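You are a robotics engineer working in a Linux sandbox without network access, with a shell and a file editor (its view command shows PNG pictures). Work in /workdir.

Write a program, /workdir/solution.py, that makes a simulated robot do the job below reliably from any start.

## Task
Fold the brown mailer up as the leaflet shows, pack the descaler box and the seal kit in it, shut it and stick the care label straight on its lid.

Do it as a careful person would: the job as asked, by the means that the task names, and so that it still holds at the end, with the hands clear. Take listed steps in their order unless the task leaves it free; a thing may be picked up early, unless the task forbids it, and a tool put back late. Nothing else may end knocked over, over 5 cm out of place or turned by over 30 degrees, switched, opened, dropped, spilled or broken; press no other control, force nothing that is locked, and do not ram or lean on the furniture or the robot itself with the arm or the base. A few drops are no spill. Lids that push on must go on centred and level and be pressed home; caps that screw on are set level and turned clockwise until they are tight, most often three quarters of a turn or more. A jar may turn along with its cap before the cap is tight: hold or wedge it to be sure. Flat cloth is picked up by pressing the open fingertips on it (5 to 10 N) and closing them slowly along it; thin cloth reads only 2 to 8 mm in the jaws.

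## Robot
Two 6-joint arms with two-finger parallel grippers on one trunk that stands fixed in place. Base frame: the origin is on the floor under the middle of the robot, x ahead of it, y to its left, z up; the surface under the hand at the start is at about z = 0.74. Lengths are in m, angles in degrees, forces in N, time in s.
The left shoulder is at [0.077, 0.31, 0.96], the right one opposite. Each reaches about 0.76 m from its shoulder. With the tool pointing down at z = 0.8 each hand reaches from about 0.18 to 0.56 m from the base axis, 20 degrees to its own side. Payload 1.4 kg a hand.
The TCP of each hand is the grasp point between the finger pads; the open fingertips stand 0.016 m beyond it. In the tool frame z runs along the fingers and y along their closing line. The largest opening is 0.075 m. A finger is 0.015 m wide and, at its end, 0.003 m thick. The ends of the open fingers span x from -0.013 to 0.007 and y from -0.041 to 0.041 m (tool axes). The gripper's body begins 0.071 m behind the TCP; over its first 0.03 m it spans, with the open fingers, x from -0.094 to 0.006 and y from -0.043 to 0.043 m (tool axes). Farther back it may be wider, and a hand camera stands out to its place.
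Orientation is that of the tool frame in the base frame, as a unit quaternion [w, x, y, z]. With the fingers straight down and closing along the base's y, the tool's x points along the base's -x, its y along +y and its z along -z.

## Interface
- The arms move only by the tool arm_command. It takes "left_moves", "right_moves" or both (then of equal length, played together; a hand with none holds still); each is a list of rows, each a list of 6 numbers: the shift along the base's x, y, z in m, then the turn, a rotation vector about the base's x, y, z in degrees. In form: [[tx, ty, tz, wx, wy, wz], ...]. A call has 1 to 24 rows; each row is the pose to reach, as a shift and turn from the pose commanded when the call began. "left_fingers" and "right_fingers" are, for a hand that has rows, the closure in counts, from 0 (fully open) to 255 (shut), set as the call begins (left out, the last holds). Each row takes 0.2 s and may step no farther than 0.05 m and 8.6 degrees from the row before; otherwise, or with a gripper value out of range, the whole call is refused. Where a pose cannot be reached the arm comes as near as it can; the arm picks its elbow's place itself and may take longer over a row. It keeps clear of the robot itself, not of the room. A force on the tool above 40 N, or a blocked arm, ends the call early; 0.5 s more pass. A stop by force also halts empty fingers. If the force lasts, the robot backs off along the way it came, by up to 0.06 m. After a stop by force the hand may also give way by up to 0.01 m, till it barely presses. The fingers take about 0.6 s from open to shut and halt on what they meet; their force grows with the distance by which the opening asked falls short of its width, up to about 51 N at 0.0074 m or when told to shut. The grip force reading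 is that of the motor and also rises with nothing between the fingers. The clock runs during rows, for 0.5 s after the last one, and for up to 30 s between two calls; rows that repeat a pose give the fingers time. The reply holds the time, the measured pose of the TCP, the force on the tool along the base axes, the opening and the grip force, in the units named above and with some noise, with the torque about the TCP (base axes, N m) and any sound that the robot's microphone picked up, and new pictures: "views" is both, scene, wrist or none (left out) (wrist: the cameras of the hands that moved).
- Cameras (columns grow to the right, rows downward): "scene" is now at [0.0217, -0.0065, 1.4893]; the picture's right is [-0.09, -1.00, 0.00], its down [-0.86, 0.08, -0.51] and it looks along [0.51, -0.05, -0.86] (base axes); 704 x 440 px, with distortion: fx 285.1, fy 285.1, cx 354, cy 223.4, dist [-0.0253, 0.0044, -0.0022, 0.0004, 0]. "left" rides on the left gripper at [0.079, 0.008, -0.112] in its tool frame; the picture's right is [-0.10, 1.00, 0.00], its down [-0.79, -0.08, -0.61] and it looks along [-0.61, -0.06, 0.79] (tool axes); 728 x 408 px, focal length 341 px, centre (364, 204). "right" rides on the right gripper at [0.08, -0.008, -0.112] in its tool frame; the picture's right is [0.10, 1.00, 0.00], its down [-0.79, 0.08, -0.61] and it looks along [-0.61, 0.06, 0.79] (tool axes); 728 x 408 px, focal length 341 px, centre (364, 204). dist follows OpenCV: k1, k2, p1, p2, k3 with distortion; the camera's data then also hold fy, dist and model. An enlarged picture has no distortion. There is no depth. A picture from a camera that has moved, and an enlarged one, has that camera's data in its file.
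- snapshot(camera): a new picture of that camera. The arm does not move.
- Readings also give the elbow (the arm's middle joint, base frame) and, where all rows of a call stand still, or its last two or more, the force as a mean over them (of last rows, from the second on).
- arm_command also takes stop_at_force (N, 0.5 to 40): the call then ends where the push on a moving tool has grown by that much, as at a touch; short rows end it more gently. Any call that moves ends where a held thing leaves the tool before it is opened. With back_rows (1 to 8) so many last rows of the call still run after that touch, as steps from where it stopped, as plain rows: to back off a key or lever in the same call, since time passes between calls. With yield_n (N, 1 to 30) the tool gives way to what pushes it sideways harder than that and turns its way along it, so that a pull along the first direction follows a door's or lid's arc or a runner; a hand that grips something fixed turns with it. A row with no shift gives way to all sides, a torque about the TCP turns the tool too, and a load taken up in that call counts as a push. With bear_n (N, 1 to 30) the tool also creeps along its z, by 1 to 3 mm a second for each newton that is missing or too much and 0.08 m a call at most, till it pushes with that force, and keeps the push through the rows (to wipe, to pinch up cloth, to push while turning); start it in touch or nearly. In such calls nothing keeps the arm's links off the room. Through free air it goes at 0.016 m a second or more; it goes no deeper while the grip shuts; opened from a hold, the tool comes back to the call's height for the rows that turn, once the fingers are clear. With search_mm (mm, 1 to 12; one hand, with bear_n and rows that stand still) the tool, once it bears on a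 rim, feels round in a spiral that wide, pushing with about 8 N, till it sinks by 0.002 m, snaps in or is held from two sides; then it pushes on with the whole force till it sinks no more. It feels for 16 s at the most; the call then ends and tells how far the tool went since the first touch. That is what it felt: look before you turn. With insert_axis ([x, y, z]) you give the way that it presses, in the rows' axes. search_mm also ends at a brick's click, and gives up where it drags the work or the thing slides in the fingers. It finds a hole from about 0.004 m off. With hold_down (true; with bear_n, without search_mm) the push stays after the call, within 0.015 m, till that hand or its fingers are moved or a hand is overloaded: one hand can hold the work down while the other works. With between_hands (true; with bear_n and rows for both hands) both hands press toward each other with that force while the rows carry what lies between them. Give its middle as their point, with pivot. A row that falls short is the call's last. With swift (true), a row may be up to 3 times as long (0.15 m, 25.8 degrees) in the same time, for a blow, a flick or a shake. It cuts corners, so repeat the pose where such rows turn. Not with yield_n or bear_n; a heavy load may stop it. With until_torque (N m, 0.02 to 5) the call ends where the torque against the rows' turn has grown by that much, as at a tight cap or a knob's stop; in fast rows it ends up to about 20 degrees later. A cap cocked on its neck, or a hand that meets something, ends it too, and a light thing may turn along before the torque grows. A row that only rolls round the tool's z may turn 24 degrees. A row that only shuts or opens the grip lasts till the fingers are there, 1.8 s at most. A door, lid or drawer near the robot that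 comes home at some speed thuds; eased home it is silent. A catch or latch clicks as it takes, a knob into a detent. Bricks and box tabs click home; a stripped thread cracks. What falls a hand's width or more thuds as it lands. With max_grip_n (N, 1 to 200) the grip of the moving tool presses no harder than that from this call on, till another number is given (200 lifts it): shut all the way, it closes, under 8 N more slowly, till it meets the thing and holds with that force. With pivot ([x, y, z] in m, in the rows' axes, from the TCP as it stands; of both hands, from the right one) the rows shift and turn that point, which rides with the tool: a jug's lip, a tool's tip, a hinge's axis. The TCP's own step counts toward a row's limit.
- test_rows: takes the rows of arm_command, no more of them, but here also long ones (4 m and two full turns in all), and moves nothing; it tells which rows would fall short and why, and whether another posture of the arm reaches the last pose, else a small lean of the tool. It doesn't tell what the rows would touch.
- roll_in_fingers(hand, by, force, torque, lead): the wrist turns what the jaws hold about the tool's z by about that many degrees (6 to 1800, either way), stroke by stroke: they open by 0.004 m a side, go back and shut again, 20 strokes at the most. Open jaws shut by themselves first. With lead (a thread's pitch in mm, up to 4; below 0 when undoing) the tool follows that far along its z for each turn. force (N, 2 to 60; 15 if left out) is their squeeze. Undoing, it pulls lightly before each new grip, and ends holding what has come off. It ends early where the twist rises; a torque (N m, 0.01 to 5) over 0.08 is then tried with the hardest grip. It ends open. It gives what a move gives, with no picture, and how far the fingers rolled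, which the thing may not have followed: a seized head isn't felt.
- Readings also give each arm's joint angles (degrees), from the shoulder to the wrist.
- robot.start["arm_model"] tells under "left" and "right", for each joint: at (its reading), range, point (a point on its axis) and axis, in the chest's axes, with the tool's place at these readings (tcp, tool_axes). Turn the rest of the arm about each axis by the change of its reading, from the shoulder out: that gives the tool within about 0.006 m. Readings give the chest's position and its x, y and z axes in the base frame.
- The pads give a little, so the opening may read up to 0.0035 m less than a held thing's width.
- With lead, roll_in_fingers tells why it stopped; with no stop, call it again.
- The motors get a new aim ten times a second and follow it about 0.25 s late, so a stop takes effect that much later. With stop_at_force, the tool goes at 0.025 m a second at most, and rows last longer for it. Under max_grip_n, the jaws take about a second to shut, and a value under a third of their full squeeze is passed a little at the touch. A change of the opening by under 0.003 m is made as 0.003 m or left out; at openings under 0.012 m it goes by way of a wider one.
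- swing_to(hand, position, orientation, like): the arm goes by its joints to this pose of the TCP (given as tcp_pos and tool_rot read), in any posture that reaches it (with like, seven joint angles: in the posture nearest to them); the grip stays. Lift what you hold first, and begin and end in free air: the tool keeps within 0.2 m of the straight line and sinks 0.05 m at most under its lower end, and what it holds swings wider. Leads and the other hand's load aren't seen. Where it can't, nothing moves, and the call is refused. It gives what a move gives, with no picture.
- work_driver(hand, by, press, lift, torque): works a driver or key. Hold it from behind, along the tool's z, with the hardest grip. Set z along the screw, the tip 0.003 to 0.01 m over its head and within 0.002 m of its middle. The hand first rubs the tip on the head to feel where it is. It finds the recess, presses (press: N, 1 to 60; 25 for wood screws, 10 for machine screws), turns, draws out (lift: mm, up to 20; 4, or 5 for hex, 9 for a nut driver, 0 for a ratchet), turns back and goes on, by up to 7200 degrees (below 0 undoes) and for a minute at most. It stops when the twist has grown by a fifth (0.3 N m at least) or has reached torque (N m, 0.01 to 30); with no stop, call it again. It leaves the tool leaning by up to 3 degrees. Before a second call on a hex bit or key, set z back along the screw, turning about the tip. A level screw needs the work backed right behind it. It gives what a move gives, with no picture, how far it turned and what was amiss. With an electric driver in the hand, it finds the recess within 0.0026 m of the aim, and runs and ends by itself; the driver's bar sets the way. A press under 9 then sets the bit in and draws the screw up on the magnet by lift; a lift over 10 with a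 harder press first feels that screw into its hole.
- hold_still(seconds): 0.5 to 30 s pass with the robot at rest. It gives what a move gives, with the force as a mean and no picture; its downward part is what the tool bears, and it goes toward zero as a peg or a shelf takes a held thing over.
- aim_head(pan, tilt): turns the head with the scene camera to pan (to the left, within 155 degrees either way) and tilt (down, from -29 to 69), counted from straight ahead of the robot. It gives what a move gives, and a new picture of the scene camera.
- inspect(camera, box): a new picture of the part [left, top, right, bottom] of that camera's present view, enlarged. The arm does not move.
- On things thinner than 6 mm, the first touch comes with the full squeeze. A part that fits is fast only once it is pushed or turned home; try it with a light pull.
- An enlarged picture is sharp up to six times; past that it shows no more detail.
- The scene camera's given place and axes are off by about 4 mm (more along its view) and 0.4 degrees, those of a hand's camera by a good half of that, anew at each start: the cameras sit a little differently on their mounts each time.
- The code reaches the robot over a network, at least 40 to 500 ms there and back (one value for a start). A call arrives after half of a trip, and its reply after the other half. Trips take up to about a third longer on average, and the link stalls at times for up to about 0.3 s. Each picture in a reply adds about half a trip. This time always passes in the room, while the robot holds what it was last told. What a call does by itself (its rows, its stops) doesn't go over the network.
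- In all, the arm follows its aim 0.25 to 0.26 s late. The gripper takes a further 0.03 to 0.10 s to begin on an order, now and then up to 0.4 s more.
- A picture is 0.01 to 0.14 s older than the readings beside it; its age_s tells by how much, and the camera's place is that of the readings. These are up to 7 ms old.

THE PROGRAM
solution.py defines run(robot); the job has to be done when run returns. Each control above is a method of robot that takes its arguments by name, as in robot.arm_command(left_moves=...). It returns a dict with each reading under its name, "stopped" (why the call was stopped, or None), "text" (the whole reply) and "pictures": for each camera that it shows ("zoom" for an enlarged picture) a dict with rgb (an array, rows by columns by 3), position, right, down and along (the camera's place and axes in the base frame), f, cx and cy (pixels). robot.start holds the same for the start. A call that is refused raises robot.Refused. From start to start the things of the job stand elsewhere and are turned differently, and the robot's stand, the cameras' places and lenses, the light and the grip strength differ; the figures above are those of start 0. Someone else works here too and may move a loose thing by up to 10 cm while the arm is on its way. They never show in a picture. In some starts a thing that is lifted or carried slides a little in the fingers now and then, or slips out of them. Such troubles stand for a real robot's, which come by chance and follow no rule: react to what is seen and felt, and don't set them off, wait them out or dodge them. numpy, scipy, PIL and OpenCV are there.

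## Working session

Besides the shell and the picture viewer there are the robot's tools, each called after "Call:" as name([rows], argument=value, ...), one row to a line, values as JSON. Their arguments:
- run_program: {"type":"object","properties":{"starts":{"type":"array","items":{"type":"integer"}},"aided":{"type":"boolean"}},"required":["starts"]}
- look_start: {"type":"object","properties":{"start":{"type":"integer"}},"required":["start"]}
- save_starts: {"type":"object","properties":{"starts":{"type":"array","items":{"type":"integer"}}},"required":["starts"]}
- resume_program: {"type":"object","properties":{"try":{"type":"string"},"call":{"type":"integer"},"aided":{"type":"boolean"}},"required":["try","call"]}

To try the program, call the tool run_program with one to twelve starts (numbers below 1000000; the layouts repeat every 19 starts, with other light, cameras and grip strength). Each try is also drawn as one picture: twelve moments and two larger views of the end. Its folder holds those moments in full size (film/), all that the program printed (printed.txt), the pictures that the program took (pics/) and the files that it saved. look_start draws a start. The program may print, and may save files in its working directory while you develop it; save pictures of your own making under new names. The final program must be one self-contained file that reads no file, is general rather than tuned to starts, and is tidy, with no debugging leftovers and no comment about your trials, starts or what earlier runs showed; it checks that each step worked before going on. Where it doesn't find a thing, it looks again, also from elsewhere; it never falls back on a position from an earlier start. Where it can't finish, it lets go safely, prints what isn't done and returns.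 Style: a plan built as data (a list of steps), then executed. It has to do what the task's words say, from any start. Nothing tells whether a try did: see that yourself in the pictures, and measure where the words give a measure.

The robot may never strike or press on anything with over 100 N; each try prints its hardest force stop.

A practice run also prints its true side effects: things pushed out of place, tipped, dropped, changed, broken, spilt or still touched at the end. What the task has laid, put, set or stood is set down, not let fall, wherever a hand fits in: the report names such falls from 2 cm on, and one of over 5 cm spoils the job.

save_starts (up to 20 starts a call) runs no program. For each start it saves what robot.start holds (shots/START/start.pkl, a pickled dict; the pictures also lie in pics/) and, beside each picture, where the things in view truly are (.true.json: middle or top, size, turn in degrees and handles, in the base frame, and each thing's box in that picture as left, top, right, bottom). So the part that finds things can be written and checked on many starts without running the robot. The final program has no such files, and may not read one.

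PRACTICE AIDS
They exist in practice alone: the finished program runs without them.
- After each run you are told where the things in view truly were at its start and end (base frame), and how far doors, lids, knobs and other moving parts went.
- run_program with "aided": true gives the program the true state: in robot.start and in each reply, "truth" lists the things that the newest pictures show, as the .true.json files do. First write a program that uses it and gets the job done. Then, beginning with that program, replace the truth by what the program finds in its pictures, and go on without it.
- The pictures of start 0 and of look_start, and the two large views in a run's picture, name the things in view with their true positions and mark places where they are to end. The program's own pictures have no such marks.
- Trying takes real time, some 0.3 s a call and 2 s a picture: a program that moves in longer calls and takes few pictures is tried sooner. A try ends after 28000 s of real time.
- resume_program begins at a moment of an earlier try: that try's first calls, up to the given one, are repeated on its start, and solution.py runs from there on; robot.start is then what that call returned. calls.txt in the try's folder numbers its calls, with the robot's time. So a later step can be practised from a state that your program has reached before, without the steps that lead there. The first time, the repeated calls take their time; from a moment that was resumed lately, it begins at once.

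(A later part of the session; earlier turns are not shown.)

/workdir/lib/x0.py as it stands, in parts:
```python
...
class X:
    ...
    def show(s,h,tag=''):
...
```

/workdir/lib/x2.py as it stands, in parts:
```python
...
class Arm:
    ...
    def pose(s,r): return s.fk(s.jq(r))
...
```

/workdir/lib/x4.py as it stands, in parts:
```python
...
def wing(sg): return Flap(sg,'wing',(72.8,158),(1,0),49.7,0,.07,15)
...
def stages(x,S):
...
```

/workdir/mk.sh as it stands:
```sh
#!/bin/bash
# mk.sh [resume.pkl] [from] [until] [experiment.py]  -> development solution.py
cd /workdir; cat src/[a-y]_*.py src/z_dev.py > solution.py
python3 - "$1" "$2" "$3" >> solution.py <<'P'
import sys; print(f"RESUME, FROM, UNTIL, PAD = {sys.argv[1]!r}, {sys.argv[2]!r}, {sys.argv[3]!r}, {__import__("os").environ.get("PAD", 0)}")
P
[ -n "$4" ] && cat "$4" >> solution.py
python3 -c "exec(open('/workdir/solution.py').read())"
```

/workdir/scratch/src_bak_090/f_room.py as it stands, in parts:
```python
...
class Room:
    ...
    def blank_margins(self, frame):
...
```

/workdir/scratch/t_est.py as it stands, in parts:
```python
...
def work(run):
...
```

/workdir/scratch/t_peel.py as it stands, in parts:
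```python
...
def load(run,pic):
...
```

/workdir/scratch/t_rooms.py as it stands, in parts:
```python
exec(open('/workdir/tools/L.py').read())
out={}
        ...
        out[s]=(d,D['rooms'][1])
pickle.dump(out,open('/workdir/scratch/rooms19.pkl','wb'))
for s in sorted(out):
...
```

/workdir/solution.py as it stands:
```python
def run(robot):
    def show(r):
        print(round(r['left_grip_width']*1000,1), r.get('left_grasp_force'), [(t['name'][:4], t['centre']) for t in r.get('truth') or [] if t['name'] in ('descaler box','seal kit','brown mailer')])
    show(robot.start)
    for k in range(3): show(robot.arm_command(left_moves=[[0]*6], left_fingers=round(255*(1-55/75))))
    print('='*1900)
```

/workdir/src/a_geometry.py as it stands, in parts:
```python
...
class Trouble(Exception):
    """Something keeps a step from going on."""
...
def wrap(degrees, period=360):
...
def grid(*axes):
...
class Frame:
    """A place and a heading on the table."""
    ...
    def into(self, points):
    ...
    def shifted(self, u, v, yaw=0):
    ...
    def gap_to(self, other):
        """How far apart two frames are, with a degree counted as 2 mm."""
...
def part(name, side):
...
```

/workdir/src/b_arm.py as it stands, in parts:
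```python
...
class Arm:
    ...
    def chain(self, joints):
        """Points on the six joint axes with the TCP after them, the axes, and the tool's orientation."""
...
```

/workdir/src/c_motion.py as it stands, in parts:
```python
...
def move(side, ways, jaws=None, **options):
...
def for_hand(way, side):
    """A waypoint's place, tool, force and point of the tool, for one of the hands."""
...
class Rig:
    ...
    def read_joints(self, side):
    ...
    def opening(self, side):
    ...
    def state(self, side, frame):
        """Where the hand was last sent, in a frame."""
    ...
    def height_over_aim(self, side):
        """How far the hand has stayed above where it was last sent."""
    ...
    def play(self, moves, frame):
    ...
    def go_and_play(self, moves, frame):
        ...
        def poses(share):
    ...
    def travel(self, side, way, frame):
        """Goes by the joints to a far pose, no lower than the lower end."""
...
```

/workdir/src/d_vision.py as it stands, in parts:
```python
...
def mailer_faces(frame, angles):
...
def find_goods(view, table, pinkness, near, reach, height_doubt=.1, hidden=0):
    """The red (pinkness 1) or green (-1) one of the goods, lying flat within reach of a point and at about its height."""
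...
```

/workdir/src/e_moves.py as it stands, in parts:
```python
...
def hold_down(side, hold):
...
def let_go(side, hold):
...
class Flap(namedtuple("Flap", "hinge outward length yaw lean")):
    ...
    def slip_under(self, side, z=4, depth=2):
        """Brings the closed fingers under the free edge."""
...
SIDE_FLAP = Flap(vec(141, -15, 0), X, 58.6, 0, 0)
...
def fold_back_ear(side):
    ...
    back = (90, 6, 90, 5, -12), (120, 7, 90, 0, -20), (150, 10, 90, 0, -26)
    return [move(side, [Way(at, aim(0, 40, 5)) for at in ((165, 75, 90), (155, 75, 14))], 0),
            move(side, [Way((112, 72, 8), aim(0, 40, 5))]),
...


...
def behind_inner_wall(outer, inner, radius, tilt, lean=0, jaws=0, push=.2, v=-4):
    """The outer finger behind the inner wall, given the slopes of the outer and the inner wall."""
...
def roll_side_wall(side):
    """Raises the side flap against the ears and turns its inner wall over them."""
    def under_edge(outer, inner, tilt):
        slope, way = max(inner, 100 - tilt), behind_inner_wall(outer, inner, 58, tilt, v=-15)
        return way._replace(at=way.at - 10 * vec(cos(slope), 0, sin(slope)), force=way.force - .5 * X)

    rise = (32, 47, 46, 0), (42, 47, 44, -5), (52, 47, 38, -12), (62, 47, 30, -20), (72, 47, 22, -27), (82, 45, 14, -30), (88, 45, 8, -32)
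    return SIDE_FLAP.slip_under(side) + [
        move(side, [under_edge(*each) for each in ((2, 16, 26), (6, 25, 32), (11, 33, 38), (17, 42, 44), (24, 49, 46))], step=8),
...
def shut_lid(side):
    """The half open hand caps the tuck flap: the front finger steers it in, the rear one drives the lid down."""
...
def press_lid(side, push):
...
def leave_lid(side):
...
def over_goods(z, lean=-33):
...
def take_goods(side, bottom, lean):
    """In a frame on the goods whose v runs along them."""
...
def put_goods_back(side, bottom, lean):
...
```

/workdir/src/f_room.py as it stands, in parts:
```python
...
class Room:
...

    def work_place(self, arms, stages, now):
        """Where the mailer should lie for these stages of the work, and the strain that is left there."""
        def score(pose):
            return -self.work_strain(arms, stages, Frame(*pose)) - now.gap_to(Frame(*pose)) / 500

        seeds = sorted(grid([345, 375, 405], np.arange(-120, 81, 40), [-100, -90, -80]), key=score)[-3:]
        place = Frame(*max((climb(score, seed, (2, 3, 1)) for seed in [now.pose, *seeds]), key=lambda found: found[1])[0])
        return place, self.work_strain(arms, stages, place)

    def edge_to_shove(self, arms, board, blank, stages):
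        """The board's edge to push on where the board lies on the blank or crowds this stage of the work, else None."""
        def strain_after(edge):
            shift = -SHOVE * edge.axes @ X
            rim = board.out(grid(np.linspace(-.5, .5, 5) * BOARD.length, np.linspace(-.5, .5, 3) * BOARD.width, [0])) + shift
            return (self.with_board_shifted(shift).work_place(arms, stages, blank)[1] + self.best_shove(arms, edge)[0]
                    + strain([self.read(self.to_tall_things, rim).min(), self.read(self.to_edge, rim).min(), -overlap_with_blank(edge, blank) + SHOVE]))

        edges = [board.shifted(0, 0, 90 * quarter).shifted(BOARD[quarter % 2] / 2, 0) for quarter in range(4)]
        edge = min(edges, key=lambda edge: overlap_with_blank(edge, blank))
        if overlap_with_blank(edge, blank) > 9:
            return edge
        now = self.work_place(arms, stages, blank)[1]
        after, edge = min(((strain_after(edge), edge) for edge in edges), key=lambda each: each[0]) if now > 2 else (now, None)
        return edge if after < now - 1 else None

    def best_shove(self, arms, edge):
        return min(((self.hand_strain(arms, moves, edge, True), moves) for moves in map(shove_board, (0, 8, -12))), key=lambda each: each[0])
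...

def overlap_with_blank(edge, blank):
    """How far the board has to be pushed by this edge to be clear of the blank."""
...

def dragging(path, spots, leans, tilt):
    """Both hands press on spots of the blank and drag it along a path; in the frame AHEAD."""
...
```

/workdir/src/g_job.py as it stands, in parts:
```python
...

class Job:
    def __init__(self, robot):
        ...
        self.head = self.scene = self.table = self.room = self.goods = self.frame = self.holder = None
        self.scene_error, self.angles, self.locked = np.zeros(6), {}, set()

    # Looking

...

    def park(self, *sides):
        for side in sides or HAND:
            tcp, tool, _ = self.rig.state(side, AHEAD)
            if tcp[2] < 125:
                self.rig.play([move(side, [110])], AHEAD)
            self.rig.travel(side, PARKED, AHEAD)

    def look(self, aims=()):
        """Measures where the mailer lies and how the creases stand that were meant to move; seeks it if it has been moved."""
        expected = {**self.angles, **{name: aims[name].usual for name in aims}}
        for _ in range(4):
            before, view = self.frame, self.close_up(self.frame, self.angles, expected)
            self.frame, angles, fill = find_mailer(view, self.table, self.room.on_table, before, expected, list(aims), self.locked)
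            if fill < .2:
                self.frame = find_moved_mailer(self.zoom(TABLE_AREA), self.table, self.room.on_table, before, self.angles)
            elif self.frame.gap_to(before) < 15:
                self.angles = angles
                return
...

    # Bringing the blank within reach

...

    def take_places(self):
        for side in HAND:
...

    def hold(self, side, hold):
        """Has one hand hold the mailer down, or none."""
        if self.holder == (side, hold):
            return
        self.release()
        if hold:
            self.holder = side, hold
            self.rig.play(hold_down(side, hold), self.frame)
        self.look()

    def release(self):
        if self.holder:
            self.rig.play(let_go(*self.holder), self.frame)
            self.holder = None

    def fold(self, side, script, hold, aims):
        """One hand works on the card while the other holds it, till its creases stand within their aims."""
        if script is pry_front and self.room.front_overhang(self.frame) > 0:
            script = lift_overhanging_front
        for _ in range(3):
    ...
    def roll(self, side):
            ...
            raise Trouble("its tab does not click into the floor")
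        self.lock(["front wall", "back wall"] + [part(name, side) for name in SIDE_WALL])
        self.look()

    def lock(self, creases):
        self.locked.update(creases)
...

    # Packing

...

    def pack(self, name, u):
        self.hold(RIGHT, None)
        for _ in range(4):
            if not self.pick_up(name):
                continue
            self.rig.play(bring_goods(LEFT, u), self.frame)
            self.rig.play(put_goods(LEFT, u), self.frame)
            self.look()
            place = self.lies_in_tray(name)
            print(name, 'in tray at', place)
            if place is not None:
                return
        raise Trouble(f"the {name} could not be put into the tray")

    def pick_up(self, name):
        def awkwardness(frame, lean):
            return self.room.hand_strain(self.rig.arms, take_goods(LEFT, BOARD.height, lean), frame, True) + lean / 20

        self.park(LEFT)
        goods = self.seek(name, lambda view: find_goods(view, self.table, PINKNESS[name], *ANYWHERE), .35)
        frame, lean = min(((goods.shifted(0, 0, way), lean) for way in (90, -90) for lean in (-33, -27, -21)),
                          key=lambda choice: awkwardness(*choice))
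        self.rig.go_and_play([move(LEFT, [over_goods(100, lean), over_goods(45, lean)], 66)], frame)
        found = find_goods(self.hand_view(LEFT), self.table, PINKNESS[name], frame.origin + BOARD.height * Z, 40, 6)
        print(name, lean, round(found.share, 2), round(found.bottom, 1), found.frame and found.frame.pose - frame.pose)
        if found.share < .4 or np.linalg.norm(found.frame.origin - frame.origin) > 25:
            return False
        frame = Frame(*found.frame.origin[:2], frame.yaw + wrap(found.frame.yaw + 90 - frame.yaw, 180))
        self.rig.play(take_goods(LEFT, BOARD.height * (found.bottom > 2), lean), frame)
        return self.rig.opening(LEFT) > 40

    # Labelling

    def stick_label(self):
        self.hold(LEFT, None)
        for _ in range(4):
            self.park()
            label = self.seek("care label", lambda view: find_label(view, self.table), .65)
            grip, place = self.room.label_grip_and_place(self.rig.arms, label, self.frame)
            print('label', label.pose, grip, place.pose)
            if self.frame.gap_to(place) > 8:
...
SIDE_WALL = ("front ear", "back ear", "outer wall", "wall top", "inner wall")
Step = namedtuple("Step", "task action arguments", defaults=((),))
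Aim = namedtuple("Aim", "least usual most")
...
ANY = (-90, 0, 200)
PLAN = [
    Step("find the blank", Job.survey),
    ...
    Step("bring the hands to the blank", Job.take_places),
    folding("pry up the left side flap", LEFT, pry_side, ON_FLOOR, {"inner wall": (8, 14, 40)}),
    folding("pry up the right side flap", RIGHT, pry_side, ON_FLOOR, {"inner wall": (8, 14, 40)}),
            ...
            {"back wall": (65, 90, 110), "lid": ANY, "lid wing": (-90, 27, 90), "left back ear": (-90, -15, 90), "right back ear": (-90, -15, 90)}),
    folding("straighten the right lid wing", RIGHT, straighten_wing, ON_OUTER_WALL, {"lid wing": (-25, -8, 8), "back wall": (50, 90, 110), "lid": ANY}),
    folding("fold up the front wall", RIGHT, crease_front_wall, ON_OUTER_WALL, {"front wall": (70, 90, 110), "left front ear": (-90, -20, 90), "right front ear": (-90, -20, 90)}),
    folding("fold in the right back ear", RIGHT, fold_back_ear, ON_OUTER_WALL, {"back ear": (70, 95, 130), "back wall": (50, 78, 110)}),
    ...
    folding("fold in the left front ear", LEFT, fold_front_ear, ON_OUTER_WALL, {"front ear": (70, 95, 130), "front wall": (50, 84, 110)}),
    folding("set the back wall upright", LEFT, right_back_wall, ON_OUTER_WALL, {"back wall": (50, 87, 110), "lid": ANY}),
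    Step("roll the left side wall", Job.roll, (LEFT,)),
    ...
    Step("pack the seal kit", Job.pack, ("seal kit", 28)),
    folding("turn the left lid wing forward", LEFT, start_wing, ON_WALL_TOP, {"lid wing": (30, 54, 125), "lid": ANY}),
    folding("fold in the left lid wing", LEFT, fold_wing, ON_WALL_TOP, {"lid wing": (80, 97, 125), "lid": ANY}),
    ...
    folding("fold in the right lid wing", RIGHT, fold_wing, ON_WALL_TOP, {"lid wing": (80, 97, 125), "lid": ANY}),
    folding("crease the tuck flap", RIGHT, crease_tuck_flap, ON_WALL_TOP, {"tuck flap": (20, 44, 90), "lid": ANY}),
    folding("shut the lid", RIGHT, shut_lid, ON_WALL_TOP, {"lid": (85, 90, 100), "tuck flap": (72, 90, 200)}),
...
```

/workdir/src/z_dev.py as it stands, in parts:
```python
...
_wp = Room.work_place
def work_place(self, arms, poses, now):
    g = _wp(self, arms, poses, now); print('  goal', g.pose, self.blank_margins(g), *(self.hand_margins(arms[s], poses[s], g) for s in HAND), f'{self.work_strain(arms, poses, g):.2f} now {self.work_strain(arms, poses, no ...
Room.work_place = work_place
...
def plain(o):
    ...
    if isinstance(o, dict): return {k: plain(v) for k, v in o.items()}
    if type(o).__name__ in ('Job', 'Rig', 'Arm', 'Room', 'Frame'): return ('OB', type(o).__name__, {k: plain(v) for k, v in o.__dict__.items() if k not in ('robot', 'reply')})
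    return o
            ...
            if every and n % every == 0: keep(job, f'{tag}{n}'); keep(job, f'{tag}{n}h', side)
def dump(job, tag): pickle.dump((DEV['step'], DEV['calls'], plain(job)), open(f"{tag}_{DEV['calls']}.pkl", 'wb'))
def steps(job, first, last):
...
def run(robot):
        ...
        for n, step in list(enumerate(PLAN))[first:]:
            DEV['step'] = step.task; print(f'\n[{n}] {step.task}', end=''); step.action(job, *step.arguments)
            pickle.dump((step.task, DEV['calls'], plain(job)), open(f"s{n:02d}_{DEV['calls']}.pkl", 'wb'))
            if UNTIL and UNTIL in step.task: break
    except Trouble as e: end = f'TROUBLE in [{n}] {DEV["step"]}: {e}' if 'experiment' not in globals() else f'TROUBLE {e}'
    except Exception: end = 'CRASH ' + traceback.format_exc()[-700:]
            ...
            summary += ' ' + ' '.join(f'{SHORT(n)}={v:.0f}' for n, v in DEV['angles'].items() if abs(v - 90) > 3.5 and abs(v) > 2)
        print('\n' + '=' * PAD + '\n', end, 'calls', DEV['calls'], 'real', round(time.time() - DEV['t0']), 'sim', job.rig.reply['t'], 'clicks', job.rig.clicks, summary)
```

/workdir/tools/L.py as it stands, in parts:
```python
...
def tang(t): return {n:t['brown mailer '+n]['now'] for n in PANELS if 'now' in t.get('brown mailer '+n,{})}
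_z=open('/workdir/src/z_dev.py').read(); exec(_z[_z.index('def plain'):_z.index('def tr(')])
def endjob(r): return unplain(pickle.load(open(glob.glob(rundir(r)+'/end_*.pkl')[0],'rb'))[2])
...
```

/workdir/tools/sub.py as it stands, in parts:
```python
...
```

```bash
cd /workdir; python3 - <<'E'
exec(open('tools/sub.py').read())
s=open('src/f_room.py').read()
a,b=s.index('def overlap_with_blank'),s.index('def dragging')
s=s[:a]+'''def ways_off_blank(board, blank):
    """Yields each edge of the board, and how far the board has to be pushed by it to be clear of the blank."""
    for quarter, (length, width) in enumerate([BOARD[:2], BOARD[1::-1]] * 2):
        edge = board.shifted(0, 0, 90 * quarter).shifted(length / 2, 0)
        rim = edge.into(blank.out(BLANK_RIM))
        yield edge, 7 - rim[np.abs(rim[:, 1]) < width / 2 + 3, 0].min(initial=7)


'''+s[b:]
a,b=s.index('    def edge_to_shove'),s.index('    def best_shove')
s=s[:a]+'''    def edge_to_shove(self, arms, board, blank, stages):
        """The board's edge to push on where the board lies on the blank or crowds these stages of the work, else None."""
        def strain_after(edge):
            shift = -SHOVE * edge.axes @ X
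            rim = board.out(grid(np.linspace(-.5, .5, 5) * BOARD.length, np.linspace(-.5, .5, 3) * BOARD.width, [0])) + shift
            return (self.with_board_shifted(shift).work_place(arms, stages, blank)[1] + self.best_shove(arms, edge)[0]
                    + strain([self.read(self.to_tall_things, rim).min(), self.read(self.to_edge, rim).min()]))

        ways = sorted(ways_off_blank(board, blank), key=lambda way: way[1])
        if ways[0][1] > 9:
            return ways[0][0]
        now = self.work_place(arms, stages, blank)[1]
        strains = {edge: strain_after(edge) for edge, distance in ways if distance < SHOVE and now > 1.8}
        return min((edge for edge in strains if strains[edge] < now - .8), key=strains.get, default=None)

'''+s[b:]
open('src/f_room.py','w').write(s)

s=open('src/g_job.py').read()
def cut(a,b,new):
    global s
    i,j=s.index(a),s.index(b); s=s[:i]+new+s[j:]
cut('class Job:','    # Looking','''Holder = namedtuple("Holder", "side hold frame")


class Job:
    def __init__(self, robot):
        self.rig = Rig(robot)
        self.head = self.scene = self.table = self.room = self.goods = self.frame = self.holder = self.stages = self.placed = None
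        self.scene_error, self.angles, self.locked = np.zeros(6), {}, set()

    def attempt(self, step):
        """Does a step; after trouble the hands back off, the mailer is sought again and the step is done once more."""
        try:
            step.action(self, *step.arguments)
        except Trouble as trouble:
            print(f"Trying again to {step.task}, as {trouble}.")
            self.back_off()
            if self.angles:
                self.look()
                self.slide(self.stages)
                self.take_places()
            else:
                self.survey()
            step.action(self, *step.arguments)

    def back_off(self):
        """Lets go, draws both hands back along their fingers and parks them."""
        self.holder = None
        for side in HAND:
            tcp, tool, _ = self.rig.state(side, AHEAD)
            here, back = (Way(*for_hand(Way(tcp + tool @ (FINGERTIP - distance * Z), tool), side)[:2]) for distance in (0, 60))
            if here.at[2] < 190:
                with suppress(Trouble):
                    self.rig.play([move(side, [here], min(self.rig.opening(side) + 8, OPEN), wait=2, grip=200), move(side, [back], step=10)], AHEAD)
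        self.park()

''')
cut('    def park(','    def look(','''    def park(self, *sides):
        for side in sides or HAND:
            if self.rig.state(side, AHEAD)[0][2] < 125:
                with suppress(OutOfReach):
                    self.rig.play([move(side, [110])], AHEAD)
            self.rig.travel(side, PARKED, AHEAD)

    def in_plain_view(self, points):
        """Which of these points are on the table and not behind a forearm or the label, whose white can pass for the table."""
        blinds = [(at, 50) for side in HAND for at in np.linspace(*self.rig.arms[side].chain(self.rig.read_joints(side))[0][2:4], 7)]
        if self.angles.get("lid", 0) > 80:
            blinds += [(self.frame.out(LABEL_ON_LID + u * X), 34) for u in (-24, 0, 24)]
        rays = (points - self.scene.place) / np.linalg.norm(points - self.scene.place, axis=1, keepdims=True)
        behind = [np.linalg.norm(np.cross(rays, at - self.scene.place), axis=1) < radius for at, radius in blinds]
        return self.room.on_table(points) & ~np.any(behind, 0)

''')
s=s.replace('self.table, self.room.on_table, before','self.table, self.in_plain_view, before')
cut('    # Bringing the blank within reach','    def take_places','''    # Making room

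    def shove_board(self, stages):
        """The board with the goods is pushed a little aside where it lies on the blank or crowds the work."""
        arms = self.rig.arms
        edge = len(self.goods) == 2 and not self.shoved and self.room.edge_to_shove(arms, board_under(self.goods), self.frame, stages)
        if edge:
            pin = min((pin_down(RIGHT, AHEAD.into(self.frame.out((u, v, 0))), lean) for u, v in ((30, 0), (110, 0), (40, 130))
                       for lean in (0, -22)), key=lambda moves: self.room.hand_strain(arms, moves, AHEAD))
            self.rig.go_and_play(pin[:2], AHEAD)
            self.shoved = True
            self.rig.go_and_play(self.room.best_shove(arms, edge)[1], edge)
            self.rig.play(pin[2:], AHEAD)
            self.survey()

    def slide(self, stages):
        """Slides the mailer to where the hands have room for the next of these stages."""
        self.stages = stages
        for _ in range(3):
            goal, least = self.room.work_place(self.rig.arms, stages, self.frame)

            def good_enough():
                return self.room.work_strain(self.rig.arms, stages, self.frame) < 1.2 * least + .4 or self.frame.gap_to(goal) < 5

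            if good_enough() or self.rolled_walls() == 1:
                break
            self.release()
            for _ in range(10):
                before = self.frame
                self.slide_toward(goal, stages[0].rim)
                if good_enough() or self.frame.gap_to(before) < 2:
                    break
            if self.angles:
                self.take_places()
            else:
                self.survey()
        self.placed = self.frame

    def slide_toward(self, goal, rim):
        if self.rolled_walls():
            self.rig.go_and_play(carrying(self.frame, goal, -30), self.frame)
            self.frame = goal
        else:
            path = self.room.slide_path(rim, self.frame, goal)
            path = path[:max(2, sum(self.frame.gap_to(frame) < 70 for frame in path))]
            self.rig.go_and_play(self.room.best_stroke(self.rig.arms, path, not self.angles), AHEAD)
            self.frame = path[-1]
        self.look()

''')
s=s.replace('self.scene_error, self.angles, self.locked = np.zeros(6), {}, set()','self.scene_error, self.angles, self.locked, self.shoved = np.zeros(6), {}, set(), False')
cut('    def hold(self','    def fold(self','''    def hold(self, side, hold):
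        """Has one hand hold the mailer down, and sets it anew wherever the mailer has shifted."""
        for _ in range(3):
            if self.frame.gap_to(self.placed) > 20:
                self.slide(self.stages)
            if self.holder and self.holder[:2] == (side, hold) and self.frame.gap_to(self.holder.frame) < 4:
                return
            self.release()
            self.rig.play(hold_down(side, hold), self.frame)
            self.holder = Holder(side, hold, self.frame)
            self.look()

    def release(self):
        if self.holder:
            self.rig.play(let_go(*self.holder[:2]), self.holder.frame)
            self.holder = None
            self.look()

''')
cut('    def lock(self','    # Packing','''    def rolled_walls(self):
        return sum(part("outer wall", side) in self.locked for side in HAND)

    def shut(self, side):
        """Shuts the lid, and feels by the pressing finger that nothing holds it up."""
        self.hold(-side, ON_WALL_TOP)
        self.rig.play(shut_lid(side), self.frame)
        for push in (5, 16):
            self.rig.play(press_lid(side, push), self.frame)
            if shut := self.rig.height_over_aim(side) < 4.5:
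                break
        self.rig.play(leave_lid(side), self.frame)
        self.look({"lid": Aim(85, 90, 100), "tuck flap": Aim(72, 90, 200)})
        if not shut or self.angles["lid"] < 83 or self.angles["tuck flap"] < 72:
            raise Trouble("the lid does not stay shut")

''')
s=s.replace('''        self.lock(["front wall", "back wall"] + [part(name, side) for name in SIDE_WALL])
''','''        self.locked.update(["front wall", "back wall"], (part(name, side) for name in SIDE_WALL))
        self.angles = {**self.angles, **dict.fromkeys(self.locked, 90)}
''')
cut('    def pack(self','    # Labelling','''    def pack(self, name, u):
        self.release()
        for _ in range(4):
            if self.frame.gap_to(self.placed) > 20:
                self.slide(self.stages)
            way_back = self.pick_up(name)
            if not way_back:
                continue
            try:
                self.rig.play(bring_goods(LEFT, u), self.frame)
                self.rig.play(put_goods(LEFT, u), self.frame)
            except Trouble:
                self.park(LEFT)
                self.rig.go_and_play(*way_back)
                raise
            self.look()
            if self.lies_in_tray(name) is not None:
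                return
        raise Trouble(f"the {name} could not be put into the tray")

    def pick_up(self, name):
        """Returns the moves that would put it back, with their frame, if the hand has got hold of it."""
        def awkwardness(frame, lean):
            return self.room.hand_strain(self.rig.arms, take_goods(LEFT, BOARD.height, lean), frame, True) + lean / 20

        self.park(LEFT)
        goods = self.seek(name, lambda view: find_goods(view, self.table, PINKNESS[name], *ANYWHERE), .35)
        frame, lean = min(((goods.shifted(0, 0, way), lean) for way in (90, -90) for lean in (-33, -27, -21)),
                          key=lambda choice: awkwardness(*choice))
        self.rig.go_and_play([move(LEFT, [over_goods(100, lean), over_goods(45, lean)], 66)], frame)
        found = find_goods(self.hand_view(LEFT), self.table, PINKNESS[name], frame.origin + BOARD.height * Z, 40, 6)
        if found.share < .4 or np.linalg.norm(found.frame.origin - frame.origin) > 25:
            return None
        frame = Frame(*found.frame.origin[:2], frame.yaw + wrap(found.frame.yaw + 90 - frame.yaw, 180))
        bottom = BOARD.height * (found.bottom > 2)
        self.rig.play(take_goods(LEFT, bottom, lean), frame)
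        return self.rig.opening(LEFT) > 40 and (put_goods_back(LEFT, bottom, lean), frame)

    def square_goods(self):
        """Goods that lie close to a side wall would stop the lid's wing."""
        for name in PINKNESS:
            for _ in range(3):
                place = self.lies_in_tray(name)
                if place is None:
                    raise Trouble(f"the {name} is not in the tray")
                if abs(place[0]) < 35:
                    break
                self.rig.play(nudge_goods(LEFT if place[0] > 0 else RIGHT), self.frame)
                self.look()

''')
s=s.replace('''        self.hold(LEFT, None)
''','''        self.release()
''')
import re
s=re.sub(r"\n *print\('[^\n]*","",s)
cut('Step = namedtuple','ANY = (','''Step = namedtuple("Step", "task action arguments moves", defaults=((), []))
Aim = namedtuple("Aim", "least usual most")


def folding(task, side, script, hold, aims):
    """A fold by one hand; aims give the least, the usual and the greatest angle for the creases that move."""
    aims = {name if name in PANELS else part(name, side): Aim(*aim) for name, aim in aims.items()}
    return Step(task, Job.fold, (side, script, hold, aims), script(side) + hold_down(-side, hold))


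def rolling(task, side):
    return Step(task, Job.roll, (side,), roll_side_wall(side) + hold_down(-side, IN_TRAY))


def packing(task, name, u):
    return Step(task, Job.pack, (name, u), put_goods(LEFT, u))


def stage(rim, steps):
    """What these steps take up on the table, and every pose that they take the hands through."""
    return Stage(rim, {side: poses_of([each for step in steps for each in step.moves], side) for side in HAND})


''')
i=s.index('PLAN = [')
L=s[i:].split('\n')
def block(a,b): 
    x=[k for k,l in enumerate(L) if a in l][0]; y=[k for k,l in enumerate(L) if b in l][0]; return '\n'.join(L[x:y+1])+'\n'
s=s[:i]+'RAISING = [\n'+block('pry up the left side','straighten the right')+']\nWALLING = [\n'+block('fold up the front wall','set the back wall')+'''    rolling("roll the left side wall", LEFT),
    rolling("roll the right side wall", RIGHT),
]
CLOSING = [
    packing("pack the descaler box", "descaler box", -28),
    packing("pack the seal kit", "seal kit", 28),
    Step("square the goods in the tray", Job.square_goods),
'''+block('turn the left lid wing','crease the tuck').replace('(30, 54','(22, 54')+'''    Step("shut the lid", Job.shut, (RIGHT,), shut_lid(RIGHT) + leave_lid(RIGHT) + hold_down(LEFT, ON_WALL_TOP)),
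]
STAGES = [stage(BLANK_RIM, RAISING), stage(LID_UP_RIM, WALLING), stage(TRAY_RIM, CLOSING)]
PLAN = [
    Step("find the blank", Job.survey),
    Step("true up the scene camera", Job.true_up_scene_camera),
    Step("measure the arms roughly", Job.calibrate, (4,)),
    Step("clear the board out of the way", Job.shove_board, (STAGES[1:2],)),
    Step("slide the blank to where both hands reach it", Job.slide, (STAGES,)),
    Step("measure the arms", Job.calibrate, (8,)),
    Step("bring the hands to the blank", Job.take_places),
    *RAISING,
    Step("make room for folding the walls", Job.slide, (STAGES[1:],)),
    *WALLING,
    Step("make room for packing and shutting", Job.slide, (STAGES[2:],)),
    *CLOSING,
    Step("stick the label on the lid", Job.stick_label),
    Step("press the label on", Job.press_label),
    Step("take the hands away", Job.park),
]


def run(robot):
    job = Job(robot)
    for number, step in enumerate(PLAN):
        try:
            job.attempt(step)
        except (Trouble, ValueError, cv2.error) as trouble:
            with suppress(Trouble):
                job.back_off()
            print(f"Stopped, as {trouble}. Not done: {'; '.join(step.task for step in PLAN[number:])}.")
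            return
    print("The mailer is folded, packed, shut and labelled.")


'''
open('src/g_job.py','w').write(s)

sub('z_dev.py',('''def work_place(self, arms, poses, now):
    g = _wp(self, arms, poses, now); print('  goal', g.pose, self.blank_margins(g), *(self.hand_margins(arms[s], poses[s], g) for s in HAND), f'{self.work_strain(arms, poses, g):.2f} now {self.work_strain(arms, poses, now):.2f}'); return g''',
'''def work_place(self, arms, stages, now):
    g, least = _wp(self, arms, stages, now); print('  goal', g.pose, self.mailer_margins(stages[0].rim, g).round(), *(self.hand_margins(arms[s], stages[0].poses[s], g).round() for s in HAND), f'{least:.2f} now {self.work_strain(arms, stages, now):.2f}'); return g, least
def spy(cls, name, show):
    f = getattr(cls, name)
    def g(self, *a):
        r = f(self, *a); print(' ', name, show(r, *a)); return r
    setattr(cls, name, g)
spy(Job, 'lies_in_tray', lambda r, n: r); spy(Rig, 'height_over_aim', lambda r, s: round(r, 1)); spy(Job, 'peel_label', lambda r, g, l: (r, tuple(g), l.pose))
spy(Room, 'edge_to_shove', lambda r, *a: r and r.pose)
_rl = refind_label
def refind_label(view, frame, height, doubt):
    r = _rl(view, frame, height, doubt)
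    if doubt != .1 or height != FEEDER.height: print('  label', frame.into(r.frame.origin), round(wrap(r.frame.yaw - frame.yaw), 1), round(r.bottom), round(r.share, 2))
    return r'''),
("print(f'\\n[{n}] {step.task}', end=''); step.action(job, *step.arguments)","print(f'\\n[{n}] {step.task}', end=''); job.attempt(step)"),
("    except Trouble as e: end = f'TROUBLE in","    except Trouble as e: end = DEV.get('giveup', lambda: '')() + f'TROUBLE in"),
("'Room', 'Frame'): return ('OB', type(o).__name__, {k: plain(v) for k, v in o.__dict__.items() if k not in ('robot', 'reply')})","'Room', 'Frame'): return ('OB', type(o).__name__, {k: plain(v) for k, v in o.__dict__.items() if k not in ('robot', 'reply')})"),
("'clicks', job.rig.clicks, summary)","'clicks', job.rig.clicks, 'retries', DEV.get('retries', []), summary)"),
("def dump(job","""_bo = Job.back_off
def back_off(self): DEV.setdefault('retries', []).append(f"{DEV['calls']} {DEV['step']}"); _bo(self)
Job.back_off = back_off
def dump(job"""))
E
sed -i "s/DEV.get('giveup', lambda: '')() + //" src/z_dev.py
cat > scratch/t_stage.py <<'E'
exec(open('/workdir/tools/L.py').read())
import time
rooms=pickle.load(open('/workdir/scratch/rooms19.pkl','rb'))
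for s in map(int,sys.argv[1:]):
    d,m=rooms[s]; v=vw(m); F=Frame(*m['frame']); G=[Frame(*g) for g in m['goods']]
    try: arms=unplain(pickle.load(open(glob.glob(d+'/s02_*.pkl')[0],'rb'))[2]).rig.arms
    except Exception as e: print(s,'no arms',e); continue
    R=Room(v,m['table'],mailer_faces(F,{}),G,m['label'] is not None and Frame(*m['label'])); t0=time.time()
    e=R.edge_to_shove(arms,board_under(G),F,STAGES[1:2]); o=f'{s} shove {e and e.pose} {e and round(R.best_shove(arms,e)[0],2)} {time.time()-t0:.0f}s'
    if e: R=R.with_board_shifted(-SHOVE*e.axes@X)
    for k in range(3):
        g,least=R.work_place(arms,STAGES[k:],F); now=R.work_strain(arms,STAGES[k:],F); stay=now<1.2*least+.4
        if not stay: F=g
        mm=np.concatenate([R.mailer_margins(STAGES[k].rim,F)]+[R.hand_margins(arms[q],STAGES[k].poses[q],F) for q in HAND])
        o+=f" | {'stay' if stay else F.pose.round()} min {mm.min():.0f}@{mm.argmin()} {R.work_strain(arms,STAGES[k:k+1],F):.1f}"
    print(o,'nudge',[int(R.hand_margins(arms[q],poses_of(nudge_goods(q),q),F)[:2].min()) for q in HAND],f'{time.time()-t0:.0f}s')
E
PAD=1900 ./mk.sh; nproc; for a in "0 1 2 3 4" "5 6 7 8" "9 10 11 12" "13 15 16 17"; do python3 scratch/t_stage.py $a > scratch/o_${a%% *}.txt 2>&1 & done; wait; cat scratch/o_{0,5,9,13}.txt
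```

```text
2
0 shove [465.7 170.1 -73. ] 0.0 13s | [372. -44. -98.] min 14@9 0.4 | [406. -41. -93.] min 6@6 1.1 | stay min 21@6 0.2 nudge [53, 58] 33s
1 shove None None 4s | [361.  27. -98.] min 21@2 0.1 | [371.  24. -94.] min 4@4 1.6 | stay min 8@2 0.5 nudge [32, 30] 22s
2 shove None None 4s | [391. -80. -90.] min 17@9 0.3 | stay min 5@6 1.0 | stay min 21@6 0.2 nudge [50, 56] 19s
3 shove None None 3s | [391.  -4. -90.] min 14@3 0.3 | stay min 11@6 0.6 | stay min 17@1 0.3 nudge [51, 45] 13s
4 shove [ 391.5  160.3 -109.4] 0.0 0s | [407. -56. -92.] min 16@2 0.3 | stay min 11@7 0.7 | stay min 13@3 0.5 nudge [55, 61] 7s
5 shove [370.3 248.3 -95.4] 0.0 0s | stay min 11@3 0.5 | [378.  52. -92.] min 6@4 1.1 | [ 376.   34. -100.] min 27@2 0.1 nudge [34, 27] 17s
6 shove [ 428.9  202.6 -102. ] 0.0 0s | [369. -12. -93.] min 13@2 0.2 | [405. -18. -90.] min 15@2 0.4 | [363. -17. -95.] min 21@2 0.2 nudge [27, 18] 16s
7 shove None None 4s | [373.  34. -98.] min 13@2 0.3 | stay min -3@4 2.4 | stay min 13@2 0.5 nudge [29, 13] 22s
8 shove None None 4s | [407. -34. -90.] min 22@3 0.1 | stay min 16@6 0.3 | stay min 19@6 0.2 nudge [61, 59] 20s
9 shove None None 3s | [389. -12. -86.] min 11@2 0.5 | stay min 0@6 1.9 | stay min 11@2 0.4 nudge [47, 39] 22s
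10 shove [406.8 162.8 -64.5] 0.0 9s | [353. -47. -91.] min 7@9 1.1 | [405. -52. -90.] min -20@6 6.4 | [391. -18. -96.] min 17@6 0.1 nudge [35, 42] 30s
11 shove [381.  284.4 -87.1] 0.0 0s | [ 331.   58. -100.] min 2@0 1.7 | [383.  64. -89.] min 5@4 1.4 | [375.  50. -97.] min 17@6 0.2 nudge [32, 26] 17s
12 shove None None 3s | [399. -32. -91.] min 23@3 0.2 | stay min 4@9 0.9 | stay min 26@2 0.1 nudge [51, 54] 16s
13 shove [ 416.1  138.6 -135.2] 0.01 14s | [383. -62. -92.] min 21@9 0.2 | stay min 7@9 0.7 | stay min 19@6 0.2 nudge [36, 38] 30s
15 shove None None 4s | [ 409. -101.  -95.] min 11@3 0.5 | stay min 7@7 1.0 | stay min 17@6 0.3 nudge [48, 50] 22s
16 shove None None 3s | [410. -67. -93.] min 14@3 0.4 | stay min 8@7 0.8 | stay min 18@2 0.2 nudge [53, 58] 19s
17 shove None None 3s | [363.  18. -94.] min 20@2 0.2 | [399.  18. -90.] min 9@2 1.0 | [367.  19. -99.] min 19@2 0.2 nudge [29, 18] 15s
```

```bash
cd /workdir; python3 - <<'E'
exec(open('tools/sub.py').read())
sub('g_job.py',('< 1.2 * least + .4 or','< max(1.15 * least + .25, .8) or'))
E
cat > scratch/t_10.py <<'E'
exec(open('/workdir/tools/L.py').read())
d,m=pickle.load(open('/workdir/scratch/rooms19.pkl','rb'))[int(sys.argv[1])]; F=Frame(*m['frame']); G=[Frame(*g) for g in m['goods']]
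arms=unplain(pickle.load(open(glob.glob(d+'/s02_*.pkl')[0],'rb'))[2]).rig.arms
R=Room(vw(m),m['table'],mailer_faces(F,{}),G,Frame(*m['label'])); e=R.edge_to_shove(arms,board_under(G),F,STAGES[1:2]); R=R.with_board_shifted(-SHOVE*e.axes@X) if e else R
F,l=R.work_place(arms,STAGES[1:2],F); print(e and e.pose,F.pose,l,R.mailer_margins(LID_UP_RIM,F))
for st in WALLING:
  for s in HAND:
    p=poses_of(st.moves,s); M=np.array([R.hand_margins(arms[s],Poses(*(x[i:i+1] for x in p)),F) for i in range(len(p.tcp))])
    for c,k in enumerate(('joint','trunk','low','tall')):
        if M[:,c].min()<8: print(st.task,HAND[s][0],k,{i:int(v) for i,v in enumerate(M[:,c]) if v<8})
E
python3 scratch/t_10.py 10
```

```text
[406.8 162.8 -64.5] [405. -52. -90.] 6.449384149262265 [ 25.1 175.  111.2]
fold in the right back ear r tall {1: -12, 8: 4, 9: 1, 10: 4, 11: 6, 18: 6, 19: 1, 20: 6}
fold in the left back ear r tall {3: 7, 4: 7, 5: 7, 6: 7, 7: 7}
fold in the left front ear r tall {3: 7, 4: 7, 5: 7, 6: 7, 7: 7}
set the back wall upright r tall {3: 7, 4: 7, 5: 7, 6: 7, 7: 7}
roll the right side wall r tall {1: -16, 2: -18, 3: -17, 4: -19, 5: -14, 6: -9, 7: -4, 8: 4}
```

```bash
cd /workdir; python3 - <<'E'
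exec(open('tools/sub.py').read())
sub('e_moves.py',('for at in ((165, 75, 90), (155, 75, 14))]','for at in ((160, 75, 90), (128, 74, 28))]'),
('behind_inner_wall(outer, inner, 58, tilt, v=-15)','behind_inner_wall(outer, inner, 58, tilt, -20, v=-15)'),
('rise = (32, 47, 46, 0), (42, 47, 44, -5), (52, 47, 38, -12), (62, 47, 30, -20),','rise = (32, 47, 44, -20), (42, 47, 42, -20), (52, 47, 38, -20), (62, 47, 30, -22),'),
('return SIDE_FLAP.slip_under(side) + [','return SIDE_FLAP._replace(lean=20).slip_under(side) + ['))
E
python3 scratch/t_10.py 10; python3 scratch/t_10.py 0;  python3 scratch/t_10.py 11
```

```text
[406.8 162.8 -64.5] [385. -52. -92.] 1.5613786367353715 [ 21.4 152.2  89.5]
fold up the front wall r trunk {3: 5}
fold in the right back ear r tall {1: 7, 5: 7, 6: 4, 7: 2, 8: 5, 9: 5, 10: 5, 19: 6, 20: 3}
roll the right side wall r tall {1: 3, 2: 2, 3: 2, 4: 2, 5: 2, 6: 7, 7: 7}
[465.7 170.1 -73. ] [383. -37. -84.] 1.4411074477514165 [ 14.7 144.9  99. ]
fold up the front wall r trunk {3: 7}
roll the right side wall r tall {1: 7, 2: 7}
[381.  284.4 -87.1] [399.  79. -86.] 0.6342769991456578 [ 37.9 163.5 108.9]
```

```bash
cd /workdir; PAD=1900 ./mk.sh
```

```text
(no output)
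```

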